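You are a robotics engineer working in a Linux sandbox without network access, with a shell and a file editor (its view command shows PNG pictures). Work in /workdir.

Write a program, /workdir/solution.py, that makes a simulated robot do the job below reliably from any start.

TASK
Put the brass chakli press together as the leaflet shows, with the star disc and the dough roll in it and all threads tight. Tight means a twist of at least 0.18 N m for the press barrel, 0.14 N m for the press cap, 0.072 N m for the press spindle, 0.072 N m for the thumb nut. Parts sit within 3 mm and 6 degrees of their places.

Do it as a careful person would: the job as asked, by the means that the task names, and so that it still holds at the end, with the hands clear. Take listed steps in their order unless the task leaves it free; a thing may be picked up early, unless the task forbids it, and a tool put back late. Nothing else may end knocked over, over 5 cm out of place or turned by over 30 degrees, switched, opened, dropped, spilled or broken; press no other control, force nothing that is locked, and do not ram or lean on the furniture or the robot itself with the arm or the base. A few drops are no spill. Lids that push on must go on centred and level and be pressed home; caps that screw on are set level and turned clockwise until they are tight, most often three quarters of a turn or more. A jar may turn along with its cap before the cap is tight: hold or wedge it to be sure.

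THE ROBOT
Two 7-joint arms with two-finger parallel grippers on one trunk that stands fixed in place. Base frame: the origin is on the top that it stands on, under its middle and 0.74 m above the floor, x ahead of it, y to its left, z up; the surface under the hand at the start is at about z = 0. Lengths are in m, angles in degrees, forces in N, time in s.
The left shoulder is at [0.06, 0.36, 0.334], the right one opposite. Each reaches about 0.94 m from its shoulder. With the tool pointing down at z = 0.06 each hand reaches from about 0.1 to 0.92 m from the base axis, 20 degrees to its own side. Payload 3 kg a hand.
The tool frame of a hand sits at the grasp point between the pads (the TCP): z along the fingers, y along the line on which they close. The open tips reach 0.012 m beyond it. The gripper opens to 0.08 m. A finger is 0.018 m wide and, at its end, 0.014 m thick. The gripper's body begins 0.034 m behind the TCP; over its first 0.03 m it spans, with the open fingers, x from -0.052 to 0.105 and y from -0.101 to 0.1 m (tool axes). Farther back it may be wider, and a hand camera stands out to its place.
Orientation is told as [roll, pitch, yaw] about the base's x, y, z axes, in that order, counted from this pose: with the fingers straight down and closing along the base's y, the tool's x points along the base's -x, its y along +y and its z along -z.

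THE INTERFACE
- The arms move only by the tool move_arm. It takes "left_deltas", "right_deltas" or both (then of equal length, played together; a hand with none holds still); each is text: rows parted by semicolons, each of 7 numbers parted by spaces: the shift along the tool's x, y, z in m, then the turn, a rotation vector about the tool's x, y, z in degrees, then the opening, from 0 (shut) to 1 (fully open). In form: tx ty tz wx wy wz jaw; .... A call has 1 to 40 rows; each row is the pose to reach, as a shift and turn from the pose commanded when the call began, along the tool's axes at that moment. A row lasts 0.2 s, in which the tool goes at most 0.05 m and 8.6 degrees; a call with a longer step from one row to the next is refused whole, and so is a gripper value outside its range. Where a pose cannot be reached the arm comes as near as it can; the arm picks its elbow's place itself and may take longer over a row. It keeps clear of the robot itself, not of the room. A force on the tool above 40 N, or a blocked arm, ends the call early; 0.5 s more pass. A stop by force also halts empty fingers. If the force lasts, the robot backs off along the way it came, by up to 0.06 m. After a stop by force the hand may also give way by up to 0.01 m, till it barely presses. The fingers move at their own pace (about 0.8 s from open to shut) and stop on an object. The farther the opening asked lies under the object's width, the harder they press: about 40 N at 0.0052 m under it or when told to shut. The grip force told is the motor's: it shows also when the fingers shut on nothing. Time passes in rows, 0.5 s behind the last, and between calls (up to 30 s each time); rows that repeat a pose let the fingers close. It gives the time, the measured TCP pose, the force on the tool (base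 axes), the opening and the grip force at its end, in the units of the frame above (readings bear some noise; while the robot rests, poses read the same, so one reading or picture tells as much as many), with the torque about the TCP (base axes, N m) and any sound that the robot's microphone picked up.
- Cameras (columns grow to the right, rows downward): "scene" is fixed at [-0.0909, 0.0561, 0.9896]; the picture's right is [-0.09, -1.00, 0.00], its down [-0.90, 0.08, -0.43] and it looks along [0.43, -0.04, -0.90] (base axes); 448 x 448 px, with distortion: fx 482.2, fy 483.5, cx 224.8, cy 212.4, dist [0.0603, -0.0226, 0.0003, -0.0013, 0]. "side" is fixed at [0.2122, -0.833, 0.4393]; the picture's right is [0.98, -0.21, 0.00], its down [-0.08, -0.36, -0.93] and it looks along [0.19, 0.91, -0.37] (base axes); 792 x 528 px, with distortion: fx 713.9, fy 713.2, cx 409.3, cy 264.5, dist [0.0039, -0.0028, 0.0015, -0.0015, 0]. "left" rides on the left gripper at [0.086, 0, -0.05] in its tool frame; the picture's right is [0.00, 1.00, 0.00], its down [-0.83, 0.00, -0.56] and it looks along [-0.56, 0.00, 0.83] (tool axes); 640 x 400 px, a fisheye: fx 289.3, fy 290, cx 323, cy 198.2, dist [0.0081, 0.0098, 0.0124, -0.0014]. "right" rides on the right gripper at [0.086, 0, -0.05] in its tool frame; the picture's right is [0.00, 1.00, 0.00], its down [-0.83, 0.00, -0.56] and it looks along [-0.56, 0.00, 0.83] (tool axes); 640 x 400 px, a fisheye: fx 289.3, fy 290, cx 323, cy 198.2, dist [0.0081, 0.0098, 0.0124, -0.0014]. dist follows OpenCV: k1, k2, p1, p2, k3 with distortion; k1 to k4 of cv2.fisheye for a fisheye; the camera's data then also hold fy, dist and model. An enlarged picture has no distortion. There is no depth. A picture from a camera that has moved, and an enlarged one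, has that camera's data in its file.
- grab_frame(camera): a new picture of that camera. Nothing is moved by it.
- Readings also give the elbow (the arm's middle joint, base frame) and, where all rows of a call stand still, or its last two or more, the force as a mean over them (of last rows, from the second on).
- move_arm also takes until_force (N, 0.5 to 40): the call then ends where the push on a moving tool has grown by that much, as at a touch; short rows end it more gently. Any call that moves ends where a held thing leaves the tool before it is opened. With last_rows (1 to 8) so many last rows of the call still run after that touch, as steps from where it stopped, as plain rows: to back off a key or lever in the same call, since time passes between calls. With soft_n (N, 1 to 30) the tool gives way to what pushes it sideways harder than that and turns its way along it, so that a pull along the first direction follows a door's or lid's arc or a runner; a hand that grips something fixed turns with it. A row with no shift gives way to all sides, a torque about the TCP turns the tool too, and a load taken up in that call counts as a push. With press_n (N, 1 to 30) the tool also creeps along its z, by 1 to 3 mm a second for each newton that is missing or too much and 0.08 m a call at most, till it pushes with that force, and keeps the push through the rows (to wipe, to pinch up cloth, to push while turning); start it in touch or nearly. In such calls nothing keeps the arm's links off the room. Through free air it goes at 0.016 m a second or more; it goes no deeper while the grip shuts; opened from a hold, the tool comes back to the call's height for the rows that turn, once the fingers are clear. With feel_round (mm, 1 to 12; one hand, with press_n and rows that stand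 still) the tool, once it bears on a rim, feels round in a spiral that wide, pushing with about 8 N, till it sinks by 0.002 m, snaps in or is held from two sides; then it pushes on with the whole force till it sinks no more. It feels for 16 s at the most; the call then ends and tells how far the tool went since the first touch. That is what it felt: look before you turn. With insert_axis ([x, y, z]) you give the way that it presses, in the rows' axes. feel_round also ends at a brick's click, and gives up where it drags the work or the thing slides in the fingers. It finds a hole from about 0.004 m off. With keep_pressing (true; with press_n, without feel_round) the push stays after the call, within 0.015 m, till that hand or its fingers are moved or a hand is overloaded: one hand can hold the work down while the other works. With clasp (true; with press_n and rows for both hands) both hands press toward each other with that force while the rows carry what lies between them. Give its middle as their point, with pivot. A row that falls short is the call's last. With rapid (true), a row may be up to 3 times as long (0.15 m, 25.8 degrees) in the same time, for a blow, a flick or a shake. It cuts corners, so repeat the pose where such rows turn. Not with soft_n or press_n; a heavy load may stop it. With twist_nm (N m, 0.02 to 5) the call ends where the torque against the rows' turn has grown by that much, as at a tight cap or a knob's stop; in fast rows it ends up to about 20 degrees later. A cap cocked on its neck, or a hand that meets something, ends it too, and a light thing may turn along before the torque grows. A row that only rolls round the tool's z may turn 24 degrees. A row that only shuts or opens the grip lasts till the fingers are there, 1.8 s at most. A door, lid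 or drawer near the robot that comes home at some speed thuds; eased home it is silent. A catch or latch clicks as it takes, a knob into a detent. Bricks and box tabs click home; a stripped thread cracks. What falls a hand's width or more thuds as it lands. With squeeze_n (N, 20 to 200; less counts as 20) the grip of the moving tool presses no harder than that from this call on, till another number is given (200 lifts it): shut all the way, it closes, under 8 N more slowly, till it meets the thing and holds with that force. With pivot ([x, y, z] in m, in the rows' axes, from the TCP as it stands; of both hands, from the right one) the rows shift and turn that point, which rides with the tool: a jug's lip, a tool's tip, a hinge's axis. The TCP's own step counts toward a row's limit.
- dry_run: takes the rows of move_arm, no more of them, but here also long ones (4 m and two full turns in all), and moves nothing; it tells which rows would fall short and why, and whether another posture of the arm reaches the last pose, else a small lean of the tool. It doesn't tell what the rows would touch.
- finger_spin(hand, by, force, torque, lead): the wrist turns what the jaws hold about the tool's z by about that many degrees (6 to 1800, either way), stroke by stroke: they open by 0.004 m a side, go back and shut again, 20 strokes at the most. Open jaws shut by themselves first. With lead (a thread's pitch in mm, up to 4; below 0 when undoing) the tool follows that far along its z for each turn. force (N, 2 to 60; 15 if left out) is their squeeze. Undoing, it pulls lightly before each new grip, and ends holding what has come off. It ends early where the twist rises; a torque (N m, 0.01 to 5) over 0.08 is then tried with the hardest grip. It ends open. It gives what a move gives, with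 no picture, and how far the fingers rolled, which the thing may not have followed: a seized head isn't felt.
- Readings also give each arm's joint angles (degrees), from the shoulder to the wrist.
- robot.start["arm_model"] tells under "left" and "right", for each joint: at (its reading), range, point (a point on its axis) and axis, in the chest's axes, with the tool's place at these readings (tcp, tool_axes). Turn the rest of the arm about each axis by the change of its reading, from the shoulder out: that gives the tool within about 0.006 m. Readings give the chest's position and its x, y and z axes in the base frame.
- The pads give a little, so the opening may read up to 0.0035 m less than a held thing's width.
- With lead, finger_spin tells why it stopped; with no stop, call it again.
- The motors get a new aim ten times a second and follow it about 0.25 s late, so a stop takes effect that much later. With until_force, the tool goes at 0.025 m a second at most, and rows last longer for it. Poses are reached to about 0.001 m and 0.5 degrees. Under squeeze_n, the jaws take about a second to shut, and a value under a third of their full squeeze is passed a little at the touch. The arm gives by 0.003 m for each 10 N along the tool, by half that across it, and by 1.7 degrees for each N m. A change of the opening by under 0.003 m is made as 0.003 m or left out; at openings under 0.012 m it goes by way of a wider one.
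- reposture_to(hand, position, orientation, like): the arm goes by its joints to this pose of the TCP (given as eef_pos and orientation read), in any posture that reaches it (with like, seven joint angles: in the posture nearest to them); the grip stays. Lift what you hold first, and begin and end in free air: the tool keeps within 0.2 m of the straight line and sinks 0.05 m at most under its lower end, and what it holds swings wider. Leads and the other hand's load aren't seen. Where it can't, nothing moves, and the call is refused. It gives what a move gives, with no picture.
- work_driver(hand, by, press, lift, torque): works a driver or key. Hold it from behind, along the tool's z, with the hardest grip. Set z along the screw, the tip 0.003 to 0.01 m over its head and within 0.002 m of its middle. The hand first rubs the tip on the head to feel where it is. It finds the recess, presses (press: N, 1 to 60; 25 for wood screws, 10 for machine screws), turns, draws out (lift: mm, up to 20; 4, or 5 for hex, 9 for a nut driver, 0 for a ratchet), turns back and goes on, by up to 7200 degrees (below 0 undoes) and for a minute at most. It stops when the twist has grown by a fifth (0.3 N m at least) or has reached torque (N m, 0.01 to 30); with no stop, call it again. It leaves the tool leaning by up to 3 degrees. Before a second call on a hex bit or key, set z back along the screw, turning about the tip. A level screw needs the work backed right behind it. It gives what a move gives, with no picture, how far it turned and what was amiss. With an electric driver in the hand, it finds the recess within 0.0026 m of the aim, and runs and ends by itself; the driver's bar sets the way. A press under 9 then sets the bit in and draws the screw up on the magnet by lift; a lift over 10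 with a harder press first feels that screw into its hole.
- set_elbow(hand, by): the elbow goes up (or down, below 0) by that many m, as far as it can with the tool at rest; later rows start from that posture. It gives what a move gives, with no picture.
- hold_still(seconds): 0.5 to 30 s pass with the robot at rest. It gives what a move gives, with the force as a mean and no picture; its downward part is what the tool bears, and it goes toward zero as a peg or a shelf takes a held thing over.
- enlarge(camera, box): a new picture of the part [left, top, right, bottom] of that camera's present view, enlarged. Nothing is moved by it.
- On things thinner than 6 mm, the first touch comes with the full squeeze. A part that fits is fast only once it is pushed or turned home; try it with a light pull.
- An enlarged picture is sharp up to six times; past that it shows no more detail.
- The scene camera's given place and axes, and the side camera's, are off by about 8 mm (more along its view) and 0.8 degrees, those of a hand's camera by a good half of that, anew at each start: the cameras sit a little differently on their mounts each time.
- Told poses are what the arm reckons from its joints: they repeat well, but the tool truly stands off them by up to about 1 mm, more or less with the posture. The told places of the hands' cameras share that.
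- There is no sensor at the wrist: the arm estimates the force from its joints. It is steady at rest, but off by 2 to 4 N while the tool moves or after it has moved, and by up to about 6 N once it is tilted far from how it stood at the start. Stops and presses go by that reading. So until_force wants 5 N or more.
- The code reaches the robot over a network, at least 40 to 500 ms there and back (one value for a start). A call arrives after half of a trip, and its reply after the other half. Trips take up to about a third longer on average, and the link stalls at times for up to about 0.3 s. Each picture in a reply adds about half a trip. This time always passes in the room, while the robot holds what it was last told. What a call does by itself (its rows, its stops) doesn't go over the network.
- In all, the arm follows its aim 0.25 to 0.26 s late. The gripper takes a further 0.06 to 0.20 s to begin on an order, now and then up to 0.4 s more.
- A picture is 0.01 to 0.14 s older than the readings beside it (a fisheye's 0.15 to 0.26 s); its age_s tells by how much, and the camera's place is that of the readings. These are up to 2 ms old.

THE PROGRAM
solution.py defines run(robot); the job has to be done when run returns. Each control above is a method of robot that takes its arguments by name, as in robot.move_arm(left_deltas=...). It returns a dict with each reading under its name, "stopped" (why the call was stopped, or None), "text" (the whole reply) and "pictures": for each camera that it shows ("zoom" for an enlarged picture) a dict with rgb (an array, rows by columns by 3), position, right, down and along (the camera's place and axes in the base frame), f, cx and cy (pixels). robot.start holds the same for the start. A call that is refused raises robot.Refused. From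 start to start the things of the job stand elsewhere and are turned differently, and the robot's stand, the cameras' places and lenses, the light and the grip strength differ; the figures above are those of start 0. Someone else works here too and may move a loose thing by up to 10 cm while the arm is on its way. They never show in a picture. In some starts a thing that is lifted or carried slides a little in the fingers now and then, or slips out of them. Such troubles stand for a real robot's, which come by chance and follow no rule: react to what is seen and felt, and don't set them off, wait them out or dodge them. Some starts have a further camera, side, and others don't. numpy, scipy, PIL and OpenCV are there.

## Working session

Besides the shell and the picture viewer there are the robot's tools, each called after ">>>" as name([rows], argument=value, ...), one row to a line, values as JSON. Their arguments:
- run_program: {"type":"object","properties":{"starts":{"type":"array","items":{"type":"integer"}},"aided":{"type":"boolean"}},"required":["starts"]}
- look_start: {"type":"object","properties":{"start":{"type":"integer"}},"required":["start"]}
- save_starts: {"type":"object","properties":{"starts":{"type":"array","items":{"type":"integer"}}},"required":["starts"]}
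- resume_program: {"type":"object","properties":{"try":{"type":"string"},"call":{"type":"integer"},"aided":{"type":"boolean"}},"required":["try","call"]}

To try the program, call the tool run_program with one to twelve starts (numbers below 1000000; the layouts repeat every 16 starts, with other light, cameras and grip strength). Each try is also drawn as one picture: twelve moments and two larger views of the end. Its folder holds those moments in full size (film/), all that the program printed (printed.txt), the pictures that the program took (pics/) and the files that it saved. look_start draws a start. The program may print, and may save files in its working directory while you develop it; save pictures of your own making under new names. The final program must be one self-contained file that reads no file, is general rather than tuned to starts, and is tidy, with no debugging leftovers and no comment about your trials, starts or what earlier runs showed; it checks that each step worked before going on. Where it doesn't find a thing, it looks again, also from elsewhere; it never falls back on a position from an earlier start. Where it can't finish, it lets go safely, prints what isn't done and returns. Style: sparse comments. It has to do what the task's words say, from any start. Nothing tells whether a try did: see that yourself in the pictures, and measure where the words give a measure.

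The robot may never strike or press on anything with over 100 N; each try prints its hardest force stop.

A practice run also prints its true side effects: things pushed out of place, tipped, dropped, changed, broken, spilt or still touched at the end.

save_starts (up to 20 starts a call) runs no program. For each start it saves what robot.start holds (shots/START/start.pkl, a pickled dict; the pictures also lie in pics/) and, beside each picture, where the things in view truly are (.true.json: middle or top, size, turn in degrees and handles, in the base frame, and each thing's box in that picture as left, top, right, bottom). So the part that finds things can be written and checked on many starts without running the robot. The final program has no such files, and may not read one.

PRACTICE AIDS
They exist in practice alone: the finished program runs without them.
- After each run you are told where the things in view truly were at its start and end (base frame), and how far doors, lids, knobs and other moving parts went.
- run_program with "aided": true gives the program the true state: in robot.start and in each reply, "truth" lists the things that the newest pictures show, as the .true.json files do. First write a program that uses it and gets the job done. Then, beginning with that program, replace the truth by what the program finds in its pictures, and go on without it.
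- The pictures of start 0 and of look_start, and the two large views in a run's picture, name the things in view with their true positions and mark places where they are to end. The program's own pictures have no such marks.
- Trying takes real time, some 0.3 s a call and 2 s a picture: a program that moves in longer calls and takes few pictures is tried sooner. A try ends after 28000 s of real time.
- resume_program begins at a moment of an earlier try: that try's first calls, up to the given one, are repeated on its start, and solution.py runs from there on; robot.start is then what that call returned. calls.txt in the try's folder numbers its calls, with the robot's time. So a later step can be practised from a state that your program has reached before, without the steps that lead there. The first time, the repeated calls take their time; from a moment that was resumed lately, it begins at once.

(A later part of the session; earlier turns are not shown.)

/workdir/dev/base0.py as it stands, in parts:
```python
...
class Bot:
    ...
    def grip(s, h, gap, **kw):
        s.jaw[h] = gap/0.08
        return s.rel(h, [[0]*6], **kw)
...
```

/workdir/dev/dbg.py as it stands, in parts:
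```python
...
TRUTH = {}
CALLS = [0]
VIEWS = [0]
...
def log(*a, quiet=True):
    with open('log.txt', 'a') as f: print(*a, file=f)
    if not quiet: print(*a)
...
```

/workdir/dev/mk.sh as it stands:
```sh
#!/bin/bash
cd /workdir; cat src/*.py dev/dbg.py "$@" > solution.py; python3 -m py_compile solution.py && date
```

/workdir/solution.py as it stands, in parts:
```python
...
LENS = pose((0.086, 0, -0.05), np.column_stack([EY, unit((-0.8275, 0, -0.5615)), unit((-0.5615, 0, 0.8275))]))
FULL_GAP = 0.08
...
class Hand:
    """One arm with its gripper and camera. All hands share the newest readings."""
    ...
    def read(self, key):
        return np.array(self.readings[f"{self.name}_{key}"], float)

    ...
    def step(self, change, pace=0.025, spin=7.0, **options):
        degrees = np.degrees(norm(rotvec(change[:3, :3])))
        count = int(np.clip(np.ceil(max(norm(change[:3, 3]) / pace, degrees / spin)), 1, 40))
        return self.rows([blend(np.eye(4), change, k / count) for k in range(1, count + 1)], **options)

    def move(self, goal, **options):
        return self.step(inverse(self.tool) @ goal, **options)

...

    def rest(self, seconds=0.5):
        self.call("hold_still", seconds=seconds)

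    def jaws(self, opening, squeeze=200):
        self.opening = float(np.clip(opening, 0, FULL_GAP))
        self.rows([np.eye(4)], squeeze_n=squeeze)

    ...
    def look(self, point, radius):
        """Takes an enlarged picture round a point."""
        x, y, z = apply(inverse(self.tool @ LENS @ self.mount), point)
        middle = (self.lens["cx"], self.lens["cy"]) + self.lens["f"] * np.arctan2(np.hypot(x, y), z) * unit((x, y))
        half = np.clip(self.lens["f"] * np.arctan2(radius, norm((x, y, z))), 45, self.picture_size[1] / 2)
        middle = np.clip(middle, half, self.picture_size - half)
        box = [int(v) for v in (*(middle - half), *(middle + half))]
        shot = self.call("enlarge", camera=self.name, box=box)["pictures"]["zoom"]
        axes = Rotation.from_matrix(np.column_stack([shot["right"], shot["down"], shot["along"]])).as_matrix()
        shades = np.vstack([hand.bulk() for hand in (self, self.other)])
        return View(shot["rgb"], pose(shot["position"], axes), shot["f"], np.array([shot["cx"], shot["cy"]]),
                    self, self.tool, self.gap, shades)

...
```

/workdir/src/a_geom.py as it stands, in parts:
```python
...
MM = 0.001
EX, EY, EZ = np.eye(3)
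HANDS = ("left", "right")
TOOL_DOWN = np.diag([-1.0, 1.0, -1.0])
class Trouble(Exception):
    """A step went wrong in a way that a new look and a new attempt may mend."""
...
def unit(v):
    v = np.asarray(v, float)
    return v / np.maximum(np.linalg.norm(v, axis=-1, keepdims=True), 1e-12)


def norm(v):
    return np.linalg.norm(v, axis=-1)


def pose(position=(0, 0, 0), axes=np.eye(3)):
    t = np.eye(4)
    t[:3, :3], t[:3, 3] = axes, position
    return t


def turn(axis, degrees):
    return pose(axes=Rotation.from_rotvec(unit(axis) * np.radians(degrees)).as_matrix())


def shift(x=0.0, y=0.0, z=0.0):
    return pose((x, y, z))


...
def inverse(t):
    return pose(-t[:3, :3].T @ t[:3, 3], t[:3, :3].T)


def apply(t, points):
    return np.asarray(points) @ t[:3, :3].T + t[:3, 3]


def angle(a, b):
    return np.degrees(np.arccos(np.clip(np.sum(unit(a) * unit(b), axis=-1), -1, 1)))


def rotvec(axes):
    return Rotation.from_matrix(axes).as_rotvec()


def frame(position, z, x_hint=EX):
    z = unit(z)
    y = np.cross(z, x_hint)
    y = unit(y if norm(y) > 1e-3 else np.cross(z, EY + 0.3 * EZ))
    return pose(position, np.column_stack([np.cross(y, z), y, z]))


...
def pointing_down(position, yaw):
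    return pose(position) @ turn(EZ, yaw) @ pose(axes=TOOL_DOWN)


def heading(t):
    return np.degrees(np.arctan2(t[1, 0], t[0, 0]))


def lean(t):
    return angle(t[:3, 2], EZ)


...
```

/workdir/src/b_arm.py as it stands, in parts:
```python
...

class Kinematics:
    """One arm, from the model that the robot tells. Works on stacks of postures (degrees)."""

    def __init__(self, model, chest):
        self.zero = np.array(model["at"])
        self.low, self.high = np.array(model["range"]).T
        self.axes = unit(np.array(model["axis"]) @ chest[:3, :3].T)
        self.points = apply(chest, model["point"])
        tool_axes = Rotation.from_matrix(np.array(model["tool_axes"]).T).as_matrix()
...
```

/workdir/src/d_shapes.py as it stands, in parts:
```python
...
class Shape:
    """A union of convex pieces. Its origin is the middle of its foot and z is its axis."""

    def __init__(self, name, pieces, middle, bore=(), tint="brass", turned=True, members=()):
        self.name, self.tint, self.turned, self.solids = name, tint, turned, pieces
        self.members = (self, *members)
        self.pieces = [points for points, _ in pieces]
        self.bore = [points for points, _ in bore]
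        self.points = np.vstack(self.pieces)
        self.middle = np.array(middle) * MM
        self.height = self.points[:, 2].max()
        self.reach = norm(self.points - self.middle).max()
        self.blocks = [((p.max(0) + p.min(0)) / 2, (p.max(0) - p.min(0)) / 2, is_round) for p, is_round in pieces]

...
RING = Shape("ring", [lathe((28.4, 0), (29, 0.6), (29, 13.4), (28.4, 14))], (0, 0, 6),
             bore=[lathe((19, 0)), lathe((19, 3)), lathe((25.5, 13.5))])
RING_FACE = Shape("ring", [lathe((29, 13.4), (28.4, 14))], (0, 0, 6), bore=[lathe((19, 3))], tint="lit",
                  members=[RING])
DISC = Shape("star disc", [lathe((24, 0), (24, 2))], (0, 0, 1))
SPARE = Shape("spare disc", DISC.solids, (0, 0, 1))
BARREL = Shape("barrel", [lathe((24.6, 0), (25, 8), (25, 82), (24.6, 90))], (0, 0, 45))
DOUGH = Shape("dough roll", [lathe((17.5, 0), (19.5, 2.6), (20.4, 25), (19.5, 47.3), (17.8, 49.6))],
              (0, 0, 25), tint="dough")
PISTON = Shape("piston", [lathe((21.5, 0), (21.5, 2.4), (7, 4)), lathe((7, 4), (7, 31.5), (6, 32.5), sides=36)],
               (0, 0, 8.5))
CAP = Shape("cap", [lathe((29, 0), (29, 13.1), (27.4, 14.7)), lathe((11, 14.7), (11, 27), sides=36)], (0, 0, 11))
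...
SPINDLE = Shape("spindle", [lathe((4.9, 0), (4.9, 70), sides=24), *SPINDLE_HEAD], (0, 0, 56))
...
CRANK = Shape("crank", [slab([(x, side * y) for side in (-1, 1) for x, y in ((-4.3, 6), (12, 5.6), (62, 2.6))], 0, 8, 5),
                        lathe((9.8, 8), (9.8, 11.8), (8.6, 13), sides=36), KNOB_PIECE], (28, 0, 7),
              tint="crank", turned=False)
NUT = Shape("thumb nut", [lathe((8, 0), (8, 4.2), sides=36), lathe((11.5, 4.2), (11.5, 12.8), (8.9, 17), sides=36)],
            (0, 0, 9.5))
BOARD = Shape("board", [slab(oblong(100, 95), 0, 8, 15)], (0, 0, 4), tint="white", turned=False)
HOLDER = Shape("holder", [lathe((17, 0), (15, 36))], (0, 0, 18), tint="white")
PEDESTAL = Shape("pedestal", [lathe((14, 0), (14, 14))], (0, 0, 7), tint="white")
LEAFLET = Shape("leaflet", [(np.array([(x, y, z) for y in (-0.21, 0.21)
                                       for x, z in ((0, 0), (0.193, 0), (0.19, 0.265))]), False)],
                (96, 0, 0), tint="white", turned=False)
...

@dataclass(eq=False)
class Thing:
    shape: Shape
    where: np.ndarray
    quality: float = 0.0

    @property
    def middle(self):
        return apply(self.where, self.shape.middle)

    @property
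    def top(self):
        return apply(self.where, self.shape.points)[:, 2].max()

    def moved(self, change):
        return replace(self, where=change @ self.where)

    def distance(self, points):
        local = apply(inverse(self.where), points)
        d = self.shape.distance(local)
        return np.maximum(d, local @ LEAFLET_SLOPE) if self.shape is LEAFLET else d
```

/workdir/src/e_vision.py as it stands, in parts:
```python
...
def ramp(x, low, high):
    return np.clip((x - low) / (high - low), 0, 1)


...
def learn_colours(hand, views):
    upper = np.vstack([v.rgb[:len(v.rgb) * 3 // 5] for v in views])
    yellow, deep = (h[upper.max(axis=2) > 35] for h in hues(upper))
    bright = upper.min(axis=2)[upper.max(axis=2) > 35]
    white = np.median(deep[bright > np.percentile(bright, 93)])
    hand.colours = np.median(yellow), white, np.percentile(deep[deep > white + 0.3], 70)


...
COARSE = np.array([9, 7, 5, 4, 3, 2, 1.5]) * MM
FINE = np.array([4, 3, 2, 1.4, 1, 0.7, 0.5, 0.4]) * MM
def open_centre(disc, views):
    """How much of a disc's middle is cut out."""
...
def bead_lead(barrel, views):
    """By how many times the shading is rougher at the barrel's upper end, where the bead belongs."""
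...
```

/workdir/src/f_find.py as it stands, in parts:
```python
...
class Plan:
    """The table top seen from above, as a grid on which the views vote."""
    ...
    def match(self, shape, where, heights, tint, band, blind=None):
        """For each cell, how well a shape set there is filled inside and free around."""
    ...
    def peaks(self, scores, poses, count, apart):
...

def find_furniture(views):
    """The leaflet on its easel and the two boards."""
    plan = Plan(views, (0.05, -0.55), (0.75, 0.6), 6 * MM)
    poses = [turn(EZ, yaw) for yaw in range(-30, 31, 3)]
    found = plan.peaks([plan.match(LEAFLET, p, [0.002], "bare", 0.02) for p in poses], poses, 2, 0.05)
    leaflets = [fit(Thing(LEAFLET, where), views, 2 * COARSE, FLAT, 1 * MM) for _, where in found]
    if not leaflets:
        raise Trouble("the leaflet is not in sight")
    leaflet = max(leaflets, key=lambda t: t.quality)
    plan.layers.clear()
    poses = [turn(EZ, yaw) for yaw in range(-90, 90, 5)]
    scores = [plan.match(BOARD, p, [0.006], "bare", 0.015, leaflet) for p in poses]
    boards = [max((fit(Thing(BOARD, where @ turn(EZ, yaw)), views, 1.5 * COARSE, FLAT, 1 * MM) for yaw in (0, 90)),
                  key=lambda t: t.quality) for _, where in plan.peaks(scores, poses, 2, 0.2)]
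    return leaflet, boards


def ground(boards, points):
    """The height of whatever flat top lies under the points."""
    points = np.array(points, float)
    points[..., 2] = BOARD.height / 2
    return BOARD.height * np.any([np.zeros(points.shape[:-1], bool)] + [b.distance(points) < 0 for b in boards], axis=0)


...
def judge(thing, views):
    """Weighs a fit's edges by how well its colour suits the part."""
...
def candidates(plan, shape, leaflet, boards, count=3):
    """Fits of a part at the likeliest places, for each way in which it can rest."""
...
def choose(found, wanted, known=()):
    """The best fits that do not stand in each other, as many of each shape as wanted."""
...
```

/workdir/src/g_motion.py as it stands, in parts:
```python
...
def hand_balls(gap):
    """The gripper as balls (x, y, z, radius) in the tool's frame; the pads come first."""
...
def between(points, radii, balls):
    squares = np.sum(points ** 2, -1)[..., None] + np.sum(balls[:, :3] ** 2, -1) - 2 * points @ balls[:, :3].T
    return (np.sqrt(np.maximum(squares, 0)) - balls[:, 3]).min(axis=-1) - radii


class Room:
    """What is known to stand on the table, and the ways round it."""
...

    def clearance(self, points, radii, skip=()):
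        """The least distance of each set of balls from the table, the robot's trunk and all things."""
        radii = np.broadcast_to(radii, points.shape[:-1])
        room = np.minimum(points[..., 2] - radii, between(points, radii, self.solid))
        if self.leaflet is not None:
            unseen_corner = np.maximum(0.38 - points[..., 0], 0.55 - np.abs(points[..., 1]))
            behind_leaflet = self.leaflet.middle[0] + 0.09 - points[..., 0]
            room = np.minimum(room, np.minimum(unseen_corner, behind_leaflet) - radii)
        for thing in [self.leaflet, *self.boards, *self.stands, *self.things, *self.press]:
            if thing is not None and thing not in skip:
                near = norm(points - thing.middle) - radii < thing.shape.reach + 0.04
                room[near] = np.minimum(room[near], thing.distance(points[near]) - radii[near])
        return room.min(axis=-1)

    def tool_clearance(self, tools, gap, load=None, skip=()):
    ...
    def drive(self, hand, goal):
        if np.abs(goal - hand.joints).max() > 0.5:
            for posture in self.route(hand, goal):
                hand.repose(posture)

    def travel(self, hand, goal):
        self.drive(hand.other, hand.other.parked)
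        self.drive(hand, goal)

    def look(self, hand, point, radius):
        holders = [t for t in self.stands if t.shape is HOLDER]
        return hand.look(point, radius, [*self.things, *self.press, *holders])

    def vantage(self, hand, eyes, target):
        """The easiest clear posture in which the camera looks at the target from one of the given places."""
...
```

```bash
cd /workdir && python3 - <<'EOF'
def sub(f, a, b, n=1):
    s=open(f).read(); assert a in s, (f,a); open(f,'w').write(s.replace(a,b,n))
s=open('src/c_hand.py').read()
a=s.index('    def look('); b=s.index('        middle = np.clip(middle')
s=s[:a]+'''    def look(self, points, margin, others=()):
        """Takes an enlarged picture of some points and a margin round them."""
        local = apply(inverse(self.tool @ LENS @ self.mount), np.atleast_2d(points))
        pixels = self.lens["f"] * np.arctan2(norm(local[:, :2]), local[:, 2])[:, None] * unit(local[:, :2])
        extra = self.lens["f"] * np.arctan2(margin, norm(local))[:, None]
        low, high = (pixels - extra).min(axis=0), (pixels + extra).max(axis=0)
        middle = (low + high) / 2 + (self.lens["cx"], self.lens["cy"])
        half = np.clip((high - low).max() / 2, 45, self.picture_size[1] / 2)
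'''+s[b:]
s=s.replace('''    def rest(self''','''    def creep(self, goal, force=8.0):
        """Goes straight to the goal, mending its course on the way; tells whether a touch stopped it."""
        for short, pace in ((9 * MM, 5 * MM), (3 * MM, 2 * MM), (0.0, 1.5 * MM)):
            way = goal[:3, 3] - self.tool[:3, 3]
            if short == 0 or norm(way) > short + 2 * MM:
                if self.move(pose(-short * unit(way)) @ goal, pace=pace, spin=2.0, until_force=force):
                    return True
        return False

    def roll(self, degrees, **options):
        return self.step(turn(EZ, degrees), spin=20.0, **options)

    def rest(self''')
open('src/c_hand.py','w').write(s)
sub('src/g_motion.py','''    def look(self, hand, point, radius):''','''    def look(self, hand, points, margin):''')
sub('src/g_motion.py','''hand.look(point, radius, [''','''hand.look(points, margin, [''')
sub('src/d_shapes.py','''    @property
    def top(self):
        return apply(self.where, self.shape.points)[:, 2].max()
''','''    @property
    def points(self):
        return apply(self.where, self.shape.points)

    @property
    def top(self):
        return self.points[:, 2].max()
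''')
s=open('src/d_shapes.py').read()
s=s.replace('''@dataclass(eq=False)
class Thing:''','''def stack(parts, name="press"):
    """One shape for parts that stand on a common axis, given with the heights of their feet."""
    solids = [(points + (0, 0, height), is_round) for shape, height in parts for points, is_round in shape.solids]
    heights = np.concatenate([points[:, 2] for points, _ in solids])
    return Shape(name, solids, (0, 0, (heights.min() + heights.max()) / 2 / MM), members=[shape for shape, _ in parts])


@dataclass(eq=False)
class Thing:''')
open('src/d_shapes.py','w').write(s)
EOF
cat > src/h_grips.py <<'EOF'


# ---------------------------------------------------------------- choosing grips

@dataclass(eq=False)
class Grip:
    """The tool on a part: turned round the part's axis, then slanted off it about the closing line."""
    where: np.ndarray
    width: float
    around: float
    slant: float
    cost: float


def grips(width, height, slants=(0,), backs=(0,), arounds=range(0, 360, 15), x=0):
    return [Grip(shift(x * MM, 0, height * MM) @ turn(EZ, around) @ turn(EY, slant) @ pose(axes=TOOL_DOWN)
                 @ shift(z=-back * MM), width * MM, around, slant, back / 6)
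            for around in arounds for slant in slants for back in backs]


def either_way(low, high):
    return [sign * slant for slant in range(low, high + 1, 5) for sign in (-1, 1)]


WORKING_GRIPS = {
    DISC: grips(48, 10), BARREL: grips(50, 78), DOUGH: grips(39.5, 48), PISTON: grips(14, 35), CAP: grips(22, 28.5),
    SPINDLE: grips(18, 79), CRANK: grips(20, 14, arounds=(0, 180)), NUT: grips(23, 14.5), RING: grips(58, 14),
}
RIGHTING_GRIPS = {
    BARREL: grips(50, 74, either_way(25, 70)) + grips(50, 16, either_way(110, 155)),
    DOUGH: grips(40.5, 31, either_way(0, 75)),
    PISTON: grips(14, 24, either_way(0, 110), (0, 3, 6)),
    CAP: grips(58, 7, either_way(0, 180), (0, 3, 6)),
    SPINDLE: grips(18, 76, either_way(25, 75), (0, 3, 6)),
    CRANK: grips(17.5, 30, either_way(0, 130), (0, 3, 6), x=60),
    NUT: grips(23, 9, either_way(0, 180), (0, 3, 6)),
    DISC: [], RING: grips(58, 7, either_way(0, 180), (0, 3, 6)),
}
MAY_LEAN = {BARREL: 5, DOUGH: 10, PISTON: 25, CAP: 25, SPINDLE: 0, CRANK: 20, NUT: 20, RING: 20}
APPROACH = 0.05


@dataclass
class Pick:
    cost: float
    grip: Grip
    opening: float
    hand: Hand = None
    postures: np.ndarray = None


def tidy_frame(thing):
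    """Gives a round part the frame whose x points highest, so that grips square to the table are among its grips."""
    if not thing.shape.turned:
        return thing
    where = thing.where
    if thing.shape is DOUGH and where[2, 2] < -0.5:
        where = flipped(thing).where
    return replace(thing, where=frame(where[:3, 3], where[:3, 2], EZ if abs(where[2, 2]) < 0.97 else EX))


def flipped(thing):
    middle = shift(z=thing.shape.height / 2)
    return replace(thing, where=thing.where @ middle @ turn(EX, 180) @ inverse(middle))


def clear_picks(room, thing, choice):
    """The grips that the open hand can get to without a touch, the best first."""
    choice = [g for g in choice if (thing.where @ g.where)[2, 2] < -0.45 and abs((thing.where @ g.where)[2, 1]) < 0.55]
    picks = []
    for spare, extra in ((0.016, 0.0), (0.008, 0.8)):
        for width in {g.width for g in choice}:
            group, opening = [g for g in choice if g.width == width], min(width + spare, FULL_GAP)
            tools = np.array([thing.where @ g.where for g in group])
            near = room.tool_clearance(tools, opening)
            live = np.flatnonzero(near > 0.0012)
            for back in (0.015, 0.03, APPROACH):
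                if len(live):
                    near[live] = np.minimum(near[live], room.tool_clearance(tools[live] @ shift(z=-back), opening))
            picks += [Pick(g.cost + extra + 2 * (1 - ramp(d, 0.001, 0.007)) + 3 * abs(t[2, 1]) + (t[2, 2] + 1), g, opening)
                      for g, d, t in zip(group, near, tools) if d > 0.0012]
    return sorted(picks, key=lambda p: p.cost)


def reachable_picks(room, thing, picks, hands, busy):
    """The picks with the hand and the postures for each, the best first."""
    found = []
    for hand in hands if picks else ():
        tools = [thing.where @ p.grip.where for p in picks]
        postures, costs = room.postures(hand, [[t @ shift(z=-APPROACH), t, shift(z=0.07) @ t] for t in tools])
        found += [replace(p, cost=p.cost + cost + 0.5 * (hand is not busy), hand=hand, postures=q)
                  for p, q, cost in zip(picks, postures, costs) if np.isfinite(cost)]
    return sorted(found, key=lambda p: p.cost)


def grounded(shape, where):
    """The same pose with the part's middle over the origin and its lowest point at z = 0."""
    middle = apply(where, shape.middle)
    return shift(-middle[0], -middle[1], -apply(where, shape.points)[:, 2].min()) @ where


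def way_to_set_down(shape, grip, tilt):
    """The pose nearest to a tilt at which the part can be let go with the hand clear of a flat top, and its lean."""
    balls = hand_balls(min(grip.width + 0.016, FULL_GAP))
    for leaning in range(0, MAY_LEAN[shape] + 1, 5):
        where = grounded(shape, turn(EY, -np.sign(grip.slant) * (tilt + leaning)) @ turn(EZ, -grip.around))
        tool = where @ grip.where
        if tool[2, 2] < -0.4 and np.min(apply(tool, balls[:, :3])[:, 2] - balls[:, 3]) > 0.002:
            return where, leaning
    return None, np.inf


def free_spots(room, shape, skip):
    """Level places with room round them to set a part down and take it again from above."""
    spots = np.array([(x, y, 0.0) for x in np.arange(0.17, 0.45, 0.02) for y in np.arange(-0.36, 0.37, 0.02)])
    spread = norm((shape.points - shape.middle)[:, :2]).max()
    rim = np.array([(np.cos(a), np.sin(a), 0) for a in np.linspace(0, 2 * np.pi, 12, endpoint=False)])
    heights = ground(room.boards, spots[:, None] + (spread + 0.008) * rim)
    spots[:, 2] = heights[:, 0]
    space = room.clearance(spots[:, None] + (0, 0, 0.02), 0.0, [*room.boards, *skip], floor=False) - spread
    keep = (np.ptp(heights, axis=1) == 0) & (space > 0.02)
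    return spots[keep], 2 * (1 - ramp(space[keep], 0.02, 0.07))


def plan_set_down(room, pick, thing, where):
    """Where on the table the held part is best set down in that pose: the place, the postures and a cost."""
    spots, costs = free_spots(room, thing.shape, [thing])
    costs = costs + 4 * norm(spots - thing.middle) + 6 * np.maximum(0, norm(spots[:, :2] - (0.3, 0)) - 0.15)
    order = np.argsort(costs)[:36]
    places = np.array([pose(spots[k]) @ turn(EZ, yaw) @ where for k in order for yaw in range(0, 360, 30)])
    if not len(places):
        return None, None, np.inf
    tools = places @ pick.grip.where
    near = np.minimum(*(room.tool_clearance(tools @ shift(z=-back), pick.opening, skip=[thing]) for back in (0, APPROACH)))
    start = thing.where @ pick.grip.where
    swing = norm(rotvec(start[:3, :3].T @ tools[:, :3, :3]))
    costs = np.where(near > 0.0015, np.repeat(costs[order], 12) + 2 * (1 - ramp(near, 0.002, 0.012)) + 0.3 * swing, np.inf)
    costs = costs.reshape(-1, 12)
    best = [12 * spot + yaw for yaw in range(12) for spot in np.argsort(costs[:, yaw])[[0, len(costs) // 4]]
            if np.isfinite(costs[spot, yaw])]
    if not best:
        return None, None, np.inf
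    paths = [[shift(z=0.04) @ tools[k], tools[k], tools[k] @ shift(z=-APPROACH)] for k in best]
    postures, strain = room.postures(pick.hand, paths, pick.postures[-1])
    total = costs.ravel()[best] + strain
    return places[best[total.argmin()]], postures[total.argmin()], total.min()


def plan_righting(room, thing, hands, busy):
    """A pick and a place that leave the part upright, or else on its side if it stands on its head."""
    things = [thing] + [tidy_frame(flipped(thing))] * int(thing.shape is DOUGH and abs(thing.where[2, 2]) < 0.5)
    for tilt in (0, 90)[:1 + int(lean(thing.where) > 120)]:
        found = []
        for variant in things:
            picks, ways = clear_picks(room, variant, RIGHTING_GRIPS[thing.shape]), {}
            for pick in picks:
                ways[pick.grip], leaning = way_to_set_down(thing.shape, pick.grip, tilt)
                pick.cost += leaning / 8
            picks = sorted((p for p in picks if np.isfinite(p.cost)), key=lambda p: p.cost)
            picks = picks[:8] + picks[8:72:4]
            found += [(p, variant, ways[p.grip]) for p in reachable_picks(room, variant, picks, hands, busy)]
        plans = []
        for pick, variant, where in sorted(found, key=lambda f: f[0].cost)[:10]:
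            place, postures, cost = plan_set_down(room, pick, replace(thing, where=variant.where), where, thing)
            if np.isfinite(cost):
                plans.append((pick.cost + cost, variant, pick, place, postures))
            if len(plans) == 3:
                break
        if plans:
            return min(plans, key=lambda p: p[0])[1:]
    raise Trouble(f"the {thing.shape.name} cannot be taken where it lies")
EOF
python3 - <<'EOF'
def sub(f, a, b, n=1):
    s=open(f).read(); assert a in s, (f,a); open(f,'w').write(s.replace(a,b,n))
f='/workdir/src/h_grips.py'
sub(f,"plan_set_down(room, pick, replace(thing, where=variant.where), where, thing)","plan_set_down(room, pick, variant, where)")
sub(f,"def free_spots(room, shape, skip):","def free_spots(room, shape):")
sub(f,"[*room.boards, *skip], floor=False)","[BOARD, shape], floor=False)")
sub(f,"free_spots(room, thing.shape, [thing])","free_spots(room, thing.shape)")
sub(f,"skip=[thing])","skip=[thing.shape])")
f='/workdir/src/g_motion.py'
sub(f,"def clearance(self, points, radii, skip=()):","def clearance(self, points, radii, skip=(), floor=True):")
sub(f,"room = np.minimum(points[..., 2] - radii, between(points, radii, self.solid))","room = np.minimum(points[..., 2] - radii if floor else np.inf, between(points, radii, self.solid))")
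sub(f,"thing not in skip:","thing.shape not in skip:")
sub(f,"thing.shape.reach + 0.04","thing.shape.reach + 0.1")
EOF
cat > src/i_job.py <<'EOF'


# ---------------------------------------------------------------- the job

LOOSE = (DISC, BARREL, DOUGH, PISTON, CAP, SPINDLE, CRANK, NUT)
SURVEY_EYES = ((0.33, 0.42, 0.44), (0.5, 0.22, 0.44), (0.3, 0.02, 0.44))
ON_TABLE = ((0.02, 0.02, 0.0003), 0.05)


def spot_ring(views, low, high):
    """The likeliest place of the empty ring in each view, with a score."""
    found = []
    for view in views:
        plan = Plan([view], low, high, 3 * MM)
        found += plan.peaks([plan.match(RING, np.eye(4), [0.007], "brass", 0.006)], [np.eye(4)], 1, 0.03)
    return found


def variants(thing):
    """Other ways in which a part could lie and look much the same from afar."""
    shape, foot = thing.shape, thing.points[:, 2].min()
    if shape in (NUT, CRANK):
        rests = [(rest, yaw) for rest in shape.rests()
                 for yaw in ([0] if shape.turned and abs(rest[2, 2]) > 0.99 else range(0, 360, 60 if shape.turned else 180))]
        base = shift(*thing.middle[:2], foot) @ turn(EZ, heading(thing.where))
        return [thing] + [Thing(shape, base @ turn(EZ, yaw) @ rest) for rest, yaw in rests]
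    return [thing]


class Job:
    def __init__(self, robot):
        readings = dict(robot.start)
        self.hands = [Hand(robot, name, readings) for name in HANDS]
        self.hands[0].other, self.hands[1].other = self.hands[::-1]
        self.room = Room(self.hands)
        self.busy = None

    # ---- getting to know the table

    def clear_the_view(self):
        for hand in self.hands:
            hand.opening = FULL_GAP
            hand.move(shift(z=max(0.0, 0.38 - hand.tool[2, 3])) @ hand.tool, pace=0.04)
        for hand in sorted(self.hands, key=lambda h: -h.side * h.tool[1, 3]):
            self.room.drive(hand, hand.parked)

    def survey(self, hand, wide=None):
        views, target = [], (0.3, hand.side * 0.22, 0)
        for x, y, z in SURVEY_EYES:
            self.room.travel(hand, self.room.vantage(hand, [np.array((x, hand.side * y, z))], target))
            hand.rest()
            views.append(hand.look(target, 0.25))
            if wide is not None:
                wide.append(hand.look(target, 1.0))
        return views

    def calibrate(self, hand, far):
        """Learns how the camera sits on the hand from views of the ring."""
        seen = spot_ring(far, (0.1, -0.3), (0.46, 0.36))
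        if not seen:
            raise Trouble("the ring is not in sight")
        place, views = max(seen, key=lambda s: s[0])[1][:3, 3], []
        for height in (0.25, 0.135):
            postures, cost = self.room.postures(hand, [[pointing_down(place + (0, 0, height), -hand.side * 90)]])
            if not np.isfinite(cost[0]):
                raise Trouble(f"the {hand.name} hand cannot get over the ring")
            for roll in (-90, 0, 90)[::1 if not views else -1]:
                self.room.travel(hand, np.append(postures[0, 0, :6], hand.arm.easy[6] + roll))
                hand.rest()
                views.append(hand.look(place + (0, 0, 0.007), 0.05))
            seen = [where[:3, 3] for score, where in spot_ring(views, place[:2] - 0.06, place[:2] + 0.06) if score > 0.6]
            if len(seen) < len(views):
                raise Trouble("the ring is not where it was")
            place = np.mean(seen, axis=0)
        hand.mount = np.eye(4)
        ring = fit(Thing(RING, pose(place)), views, np.r_[12 * MM, COARSE], ON_TABLE, 0.15 * MM, calibrate=True)
        ring = fit(Thing(RING_FACE, ring.where), views, FINE[2:], ON_TABLE, 0.15 * MM, calibrate=True)
        if ring.quality < 0.55:
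            raise Trouble("the views of the ring do not agree")
        return Thing(RING, ring.where, ring.quality)

    def take_stock(self, views, shapes):
        room = self.room
        plan = Plan(views, (0.07, -0.5), (0.56, 0.56), 2.5 * MM)
        found = [c for shape in shapes for c in candidates(plan, shape, room.leaflet, room.boards)]
        chosen = choose(found, [*shapes, DISC, DISC], room.press)
        discs = sorted((t for t in chosen if t.shape is DISC), key=lambda t: -open_centre(t, views))
        for k, disc in enumerate(discs):
            if k or open_centre(disc, views) < 0.4:
                disc.shape = SPARE
        room.things = [tidy_frame(t) for t in chosen]

    def get_to_know(self):
        room, near, wide = self.room, [], []
        self.clear_the_view()
        for hand in self.hands:
            views = self.survey(hand, wide)
            learn_colours(hand, views)
            room.press = [self.calibrate(hand, views)]
            near += views
            self.busy = hand
        room.leaflet, room.boards = find_furniture(wide)
        self.take_stock(near, LOOSE)
        for thing in room.things:
            foot = shift(*thing.where[:2, 3], BOARD.height)
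            if thing.shape in (DISC, SPARE) and thing.where[2, 3] > 0.017:
                room.stands.append(Thing(PEDESTAL, foot))
            if thing.shape is SPINDLE and lean(thing.where) < 10:
                room.stands.append(Thing(HOLDER, foot))

    # ---- taking things

    def known(self, shape):
        for thing in self.room.things:
            if thing.shape is shape:
                return thing
        raise Trouble(f"the {shape.name} has not been found")

    def note(self, thing):
        self.room.things = [t for t in self.room.things if t.shape is not thing.shape] + [thing]
        return thing

    def circle(self, hand, poses, points, margin, swing=100):
        """Two views from one of the tool poses, with the wrist rolled between them."""
        room = self.room
        paths = np.array([[p @ turn(EZ, roll) for roll in (0, swing / 2, swing)] for p in poses])
        near = room.tool_clearance(paths.reshape(-1, 4, 4), hand.opening, hand.load).reshape(-1, 3).min(axis=1)
        paths = paths[near > 0.012]
        if len(paths):
            postures, cost = room.postures(hand, paths, hand.joints)
            cost = cost + 20 * (paths[:, 0, 2, 3] - paths[:, 0, 2, 3].min())
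        if not len(paths) or not np.isfinite(cost.min()):
            raise Trouble(f"the {hand.name} hand cannot get to look from close by")
        self.busy, views = hand, []
        for posture in postures[cost.argmin(), [0, 2]]:
            room.travel(hand, posture)
            hand.rest()
            views.append(room.look(hand, points(), margin))
        return views

    def inspect(self, hand, thing):
        poses = [pointing_down((*thing.middle[:2], thing.top + rise), yaw)
                 for rise in (0.07, 0.12, 0.2) for yaw in range(0, 360, 40)]
        views = self.circle(hand, poses, lambda: thing.points[::5], 0.022)
        fits = [judge(fit(t, views, np.r_[COARSE, FINE[4:]], (0.01, 20)), views) for t in variants(thing)]
        best = max(fits, key=lambda t: t.quality)
        if best.quality < 0.3:
            raise Trouble(f"the {thing.shape.name} is not where it was")
        if best.shape is BARREL and bead_lead(best, views) < 1:
            best = flipped(best)
        return self.note(tidy_frame(best)), views

    def plan_pick(self, thing, hands):
        """A working grip if the part stands fit for one, else a plan to right it."""
        if lean(thing.where) < 35:
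            picks = clear_picks(self.room, thing, WORKING_GRIPS[thing.shape])
            picks = reachable_picks(self.room, thing, picks[:24], hands, self.busy)
            if picks:
                return thing, picks[0], None, None
        return plan_righting(self.room, thing, hands, self.busy)

    def pick_up(self, thing, pick, views):
        room, hand, shape = self.room, pick.hand, thing.shape
        hand.jaws(pick.opening)
        room.travel(hand, pick.postures[0])
        self.busy = hand
        hand.rest()
        view = room.look(hand, thing.points[::5], 0.012)
        again = fit(thing, [view], FINE, (0.002, 1))
        if again.quality < 0.3 or norm(again.middle - thing.middle) > 0.003:
            raise Trouble(f"the {shape.name} is not where it was")
        thing = fit(thing, [view, *views[-2:]], FINE[2:], (0.002, 2))
        if hand.creep(thing.where @ pick.grip.where):
            hand.move(hand.tool @ shift(z=-APPROACH))
            raise Trouble(f"the hand met something on its way to the {shape.name}")
        hand.jaws(pick.grip.width - 0.0025 if shape is DOUGH else 0)
        hand.rest()
        if abs(hand.gap - pick.grip.width + 0.001) > 0.004:
            hand.jaws(pick.opening)
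            hand.move(hand.tool @ shift(z=-APPROACH))
            raise Trouble(f"the {shape.name} was missed")
        hand.load = thing.moved(inverse(hand.tool))
        hand.load.where[1, 3] -= apply(hand.load.where, pick.grip.where[:3, 3])[1]
        room.things = [t for t in room.things if t.shape is not shape]
        hand.move(shift(z=0.012) @ hand.tool, pace=0.006)
        hand.move(shift(z=0.058) @ hand.tool, pace=0.015)

    def measure_load(self, hand, views):
        views = [v.from_tool() for v in views]
        load = fit(hand.load, views, np.r_[COARSE[1:4], FINE[1:]], ((0.004, 0.001, 0.004), (0.7, 5, 0.7)), 0.05 * MM)
        if load.quality < 0.25:
            raise Trouble(f"the {load.shape.name} is not in the hand as it was")
        hand.load = load

    def let_go(self, hand, spare=0.014):
        thing = hand.load.moved(hand.tool)
        hand.jaws(hand.gap + spare)
        hand.load = None
        return thing

    def set_down(self, hand, place, postures):
        room, shape = self.room, hand.load.shape
        room.travel(hand, postures[0])
        hand.rest()
        self.measure_load(hand, [room.look(hand, hand.load.moved(hand.tool).points[::5], 0.012)])
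        hand.creep(shift(z=0.6 * MM) @ place @ inverse(hand.load.where), 6.0)
        thing = self.let_go(hand)
        hand.move(hand.tool @ shift(z=-APPROACH), pace=0.015)
        axis = thing.where[:3, 2]
        upright = thing.moved(pose(thing.middle) @ turn(np.cross(axis, EZ) + 1e-9, angle(axis, EZ) * (axis[2] > 0.7))
                              @ pose(-thing.middle))
        self.note(tidy_frame(upright.moved(shift(z=ground(room.boards, thing.middle) - upright.points[:, 2].min()))))

    def fetch(self, shape):
        """Ends with the part lifted in a working grip."""
        for _ in range(4):
            hand = self.plan_pick(self.known(shape), self.hands)[1].hand
            hand.jaws(FULL_GAP)
            thing, views = self.inspect(hand, self.known(shape))
            thing, pick, place, postures = self.plan_pick(thing, self.hands)
            if pick.hand is not hand:
                pick.hand.jaws(FULL_GAP)
                thing, views = self.inspect(pick.hand, thing)
                thing, pick, place, postures = self.plan_pick(thing, [pick.hand])
            self.pick_up(thing, pick, views)
            if place is None:
                return pick.hand
            self.set_down(pick.hand, place, postures)
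        raise Trouble(f"the {shape.name} will not stand upright")

    # ---- building

    def press_top(self):
        """The upper part of what is built so far, as one thing whose origin lies on the table."""
        press = self.room.press
        outer = [t for t in press if t.shape in (RING, BARREL, CAP, SPINDLE)]
        top = outer[-1]
        if len(outer) == 1:
            return Thing(RING if len(press) == 1 else FULL_RING, top.where)
        return Thing(stack([(t.shape, t.where[2, 3]) for t in outer]), shift(*top.where[:2, 3]))

    def holding(self, hand, foot, yaw):
        """The tool pose that holds the load upright with its foot at a point."""
        local = inverse(hand.load.where)
        return pose(foot) @ turn(EZ, yaw - heading(local @ pose(axes=TOOL_DOWN))) @ local

    def place_press(self, seen):
        for part in self.room.press:
            part.where[:2, 3] = seen.where[:2, 3]

    def aim(self, hand):
        """Brings the load over the press and measures both."""
        press, load = self.press_top(), hand.load
        depth = load.points[:, 2].max() - LENS[2, 3]
        radius = norm(load.shape.points[:, :2][load.shape.points[:, 2] < 0.02]).max() if load.shape.turned else 0.012
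        rise = np.clip(depth * ((0.086 + 0.025) / (0.086 - radius) - 1), 0.04, 0.1)
        poses = [self.holding(hand, (*press.where[:2, 3], press.top + rise), yaw) for yaw in range(0, 360, 20)]
        upper = press.points[press.points[:, 2] > press.top - 0.04][::5]
        views = self.circle(hand, poses, lambda: np.vstack([upper, hand.load.moved(hand.tool).points[::5]]), 0.012, 120)
        self.measure_load(hand, views)
        seen = fit(press, views, np.r_[COARSE, FINE[3:]], ((0.01, 0.01, 0.001), 0.05), 0.15 * MM)
        if seen.quality < 0.3:
            raise Trouble("the press is not where it was")
        self.place_press(seen)
        return seen

    def lower(self, hand, height, yaw=None, force=8.0):
        yaw = heading(hand.tool @ pose(axes=TOOL_DOWN)) if yaw is None else yaw
        return hand.creep(self.holding(hand, (*self.room.press[-1].where[:2, 3], height), yaw), force)
EOF
python3 - <<'EOF'
s=open('/workdir/src/d_shapes.py').read()
s=s.replace('''SPARE = Shape''','''FULL_RING = Shape("ring", RING.solids, (0, 0, 6), members=[RING, DISC])
SPARE = Shape''')
open('/workdir/src/d_shapes.py','w').write(s)
EOF
cat >> dev/dbg.py <<'EOF'
SHAPES = {s.name: s for s in (RING, DISC, SPARE, BARREL, DOUGH, PISTON, CAP, SPINDLE, CRANK, NUT, BOARD, HOLDER, PEDESTAL, LEAFLET)}
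def desc(t):
    return '%-10s foot %s lean %.1f axis %s head %.1f q %.2f' % (t.shape.name, np.round(t.where[:3, 3]*1000, 1), lean(t.where), np.round(t.where[:3, 2], 3), heading(t.where), t.quality)
def _pack(t): return None if t is None else (t.shape.name, t.where.copy(), t.quality)
def _unpack(p): return None if p is None else Thing(SHAPES[p[0]], p[1], p[2])
def checkpoint(job, name):
    job.hands[0].rest(); r = job.room
    d = dict(call=CALLS[0], views=VIEWS[0], busy=job.busy and job.busy.name, leaflet=_pack(r.leaflet), truth=dict(TRUTH),
             lists={k: [_pack(t) for t in getattr(r, k)] for k in ('boards', 'stands', 'things', 'press')},
             extra={k: v for k, v in vars(job).items() if k not in ('hands', 'room', 'busy')},
             hands=[dict(mount=h.mount, colours=h.colours, opening=h.opening, load=_pack(h.load), parked=h.parked, arm=h.arm, lens=h.lens, picture_size=h.picture_size, side=h.side) for h in job.hands])
    pickle.dump(d, open('state_%s.pkl' % name, 'wb')); log('CHECKPOINT', name, 'call', CALLS[0], 't', job.hands[0].readings['time'], quiet=False)
class _U(pickle.Unpickler):
    def find_class(self, m, n): return globals()[n] if n == 'Kinematics' else super().find_class(m, n)
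def restore(robot, run, name):
    d = pickle.load(open('/workdir/runs/%s/state_%s.pkl' % (run, name), 'rb'))
    job = Job.__new__(Job); readings = dict(robot.start); job.hands = []
    for n, hd in zip(HANDS, d['hands']):
        h = Hand.__new__(Hand); vars(h).update(hd); h.robot, h.name, h.readings, h.load = robot, n, readings, _unpack(hd['load'])
        arm = Kinematics.__new__(Kinematics); vars(arm).update(hd['arm']); h.arm = arm; job.hands.append(h)
    job.hands[0].other, job.hands[1].other = job.hands[::-1]
    job.room = Room(job.hands); job.room.leaflet = _unpack(d['leaflet']); vars(job).update(d['extra'])
    for k, v in d['lists'].items(): setattr(job.room, k, [_unpack(p) for p in v])
    job.busy = job.hands[HANDS.index(d['busy'])]; CALLS[0], VIEWS[0] = d['call'], d['views']; TRUTH.update(d['truth'])
    return job
def _trace(cls, name):
    f = getattr(cls, name)
    def g(self, *a, **k):
        t0 = time.process_time(); log('>> %s %s' % (name, ' '.join(getattr(getattr(x, 'shape', None), 'name', '') or getattr(x, 'name', '') for x in a)))
        try: r = f(self, *a, **k)
        except Trouble as e: log('<< %s TROUBLE %s' % (name, e)); raise
        out = [x for x in (r if isinstance(r, tuple) else (r,)) if isinstance(x, (Thing, Pick))]
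        if name == 'measure_load': out = [a[0].load]
        if name == 'take_stock': out = self.room.things
        log('<< %s %.1fs %s' % (name, time.process_time()-t0, ('\n      ' if len(out) > 2 else ' | ').join(desc(x) if isinstance(x, Thing) else 'pick %s cost %.1f around %d slant %d open %.0f' % (x.hand.name, x.cost, x.grip.around, x.grip.slant, x.opening*1000) for x in out)))
        return r
    setattr(cls, name, g)
for _n in [n for n, f in vars(Job).items() if callable(f) and n not in ('__init__', 'known', 'note', 'holding', 'press_top', 'place_press', 'circle')]: _trace(Job, _n)
_fit = fit
def fit(thing, views, *a, **k):
    r = _fit(thing, views, *a, **k)
    if sys._getframe(1).f_code.co_name not in ('refit', 'find_furniture', '<genexpr>', '<listcomp>'): log('      fit(%s) %s' % (sys._getframe(1).f_code.co_name, desc(r)))
    return r
EOF
sed -i "s/arm=h.arm, lens/arm=vars(h.arm), lens/; /^class _U/,+1d" dev/dbg.py
cat > dev/e5.py <<'EOF'
def run(robot):
    for t in robot.start.get('truth', []): TRUTH[t['name']] = t
    job = Job(robot); job.get_to_know(); checkpoint(job, 'known')
    room = job.room
    h = job.fetch(DISC); job.aim(h); checkpoint(job, 'disc_aimed')
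    log('touch', job.lower(h, 0.0165)); room.look(h, room.press[0].points, 0.015)
    job.let_go(h, 0.008); h.move(shift(z=0.07) @ h.tool)
    room.press.append(Thing(DISC, room.press[0].where @ shift(z=0.003))); h.rest(); room.look(h, room.press[0].points, 0.015)
    checkpoint(job, 'disc')
    h = job.fetch(BARREL); job.aim(h); checkpoint(job, 'barrel_aimed')
EOF
dev/mk.sh dev/e5.py
```

```text
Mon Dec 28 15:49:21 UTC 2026
```

>>> run_program(starts=[12], aided=true)

```text
start 12: the program crashed; ended at 158 s after 118 calls; force stops 0; side effects: none; picture: runs/007_start12/film.png
truly, at the start (base frame, m): press ring middle [0.285, 0.03, 0.007], turned -90.0 degrees; star disc middle [0.365, 0.245, 0.023], turned -90.0 degrees; dough roll middle [0.279, 0.235, 0.033], turned 11.0 degrees; press piston middle [0.229, 0.332, 0.025], turned -54.0 degrees; press crank middle [0.401, -0.197, 0.03], turned 25.0 degrees; press barrel middle [0.387, -0.121, 0.033], turned 62.0 degrees; press cap middle [0.245, -0.13, 0.022], turned 158.0 degrees; press spindle middle [0.36, -0.25, 0.059], turned 90.0 degrees; thumb nut middle [0.228, -0.23, 0.017], turned -64.0 degrees; chakli press leaflet middle [0.581, 0.002, 0.133], turned -91.0 degrees; sieve disc middle [0.365, 0.175, 0.023], turned -90.0 degrees; white crank board middle [0.305, -0.185, 0.022], turned -90.0 degrees; ribbon disc middle [0.365, 0.315, 0.023], turned -90.0 degrees; white disc board middle [0.305, 0.245, 0.011], turned -90.0 degrees
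truly, at the end (base frame, m): press ring middle [0.285, 0.03, 0.007], turned -90.0 degrees; star disc middle [0.285, 0.031, 0.004], turned 165.0 degrees; dough roll middle [0.279, 0.235, 0.033], turned 11.0 degrees; press piston middle [0.229, 0.332, 0.025], turned -54.0 degrees; press crank middle [0.401, -0.197, 0.03], turned 25.0 degrees; press barrel middle [0.387, -0.121, 0.033], turned 62.0 degrees; press cap middle [0.245, -0.13, 0.022], turned 158.0 degrees; press spindle middle [0.36, -0.25, 0.059], turned 90.0 degrees; thumb nut middle [0.228, -0.23, 0.017], turned -64.0 degrees; white crank board middle [0.305, -0.185, 0.022], turned -90.0 degrees; chakli press leaflet middle [0.581, 0.002, 0.133], turned -91.0 degrees; sieve disc middle [0.365, 0.175, 0.023], turned -90.0 degrees; white disc board middle [0.305, 0.245, 0.011], turned -90.0 degrees; ribbon disc middle [0.365, 0.315, 0.023], turned -90.0 degrees
CHECKPOINT known call 76 t 101.3
CHECKPOINT disc_aimed call 101 t 134.3
CHECKPOINT disc call 110 t 143.9
Traceback (most recent call last):
  File "solution.py", line 1570, in run
    h = job.fetch(BARREL); job.aim(h); checkpoint(job, 'barrel_aimed')
  File "solution.py", line 1547, in g
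    try: r = f(self, *a, **k)
             ~^^^^^^^^^^^^^^^
  File "solution.py", line 1422, in fetch
    thing, views = self.inspect(pick.hand, thing)
                   ~~~~~~~~~~~~^^^^^^^^^^^^^^^^^^
  File "solution.py", line 1547, in g
    try: r = f(self, *a, **k)
             ~^^^^^^^^^^^^^^^
  File "solution.py", line 1343, in inspect
    views = self.circle(hand, poses, lambda: thing.points[::5], 0.022)
  File "solution.py", line 1335, in circle
    room.travel(hand, posture)
    ~~~~~~~~~~~^^^^^^^^^^^^^^^
  File "solution.py", line 1011, in travel
    self.drive(hand.other, hand.other.parked)
    ~~~~~~~~~~^^^^^^^^^^^^^^^^^^^^^^^^^^^^^^^
  File "solution.py", line 1007, in drive
    for posture in self.route(hand, goal):
                   ~~~~~~~~~~^^^^^^^^^^^^
  File "solution.py", line 1003, in route
    raise Trouble(f"no clear way for the {hand.name} arm")
<run_path>.Trouble: no clear way for the right arm
```

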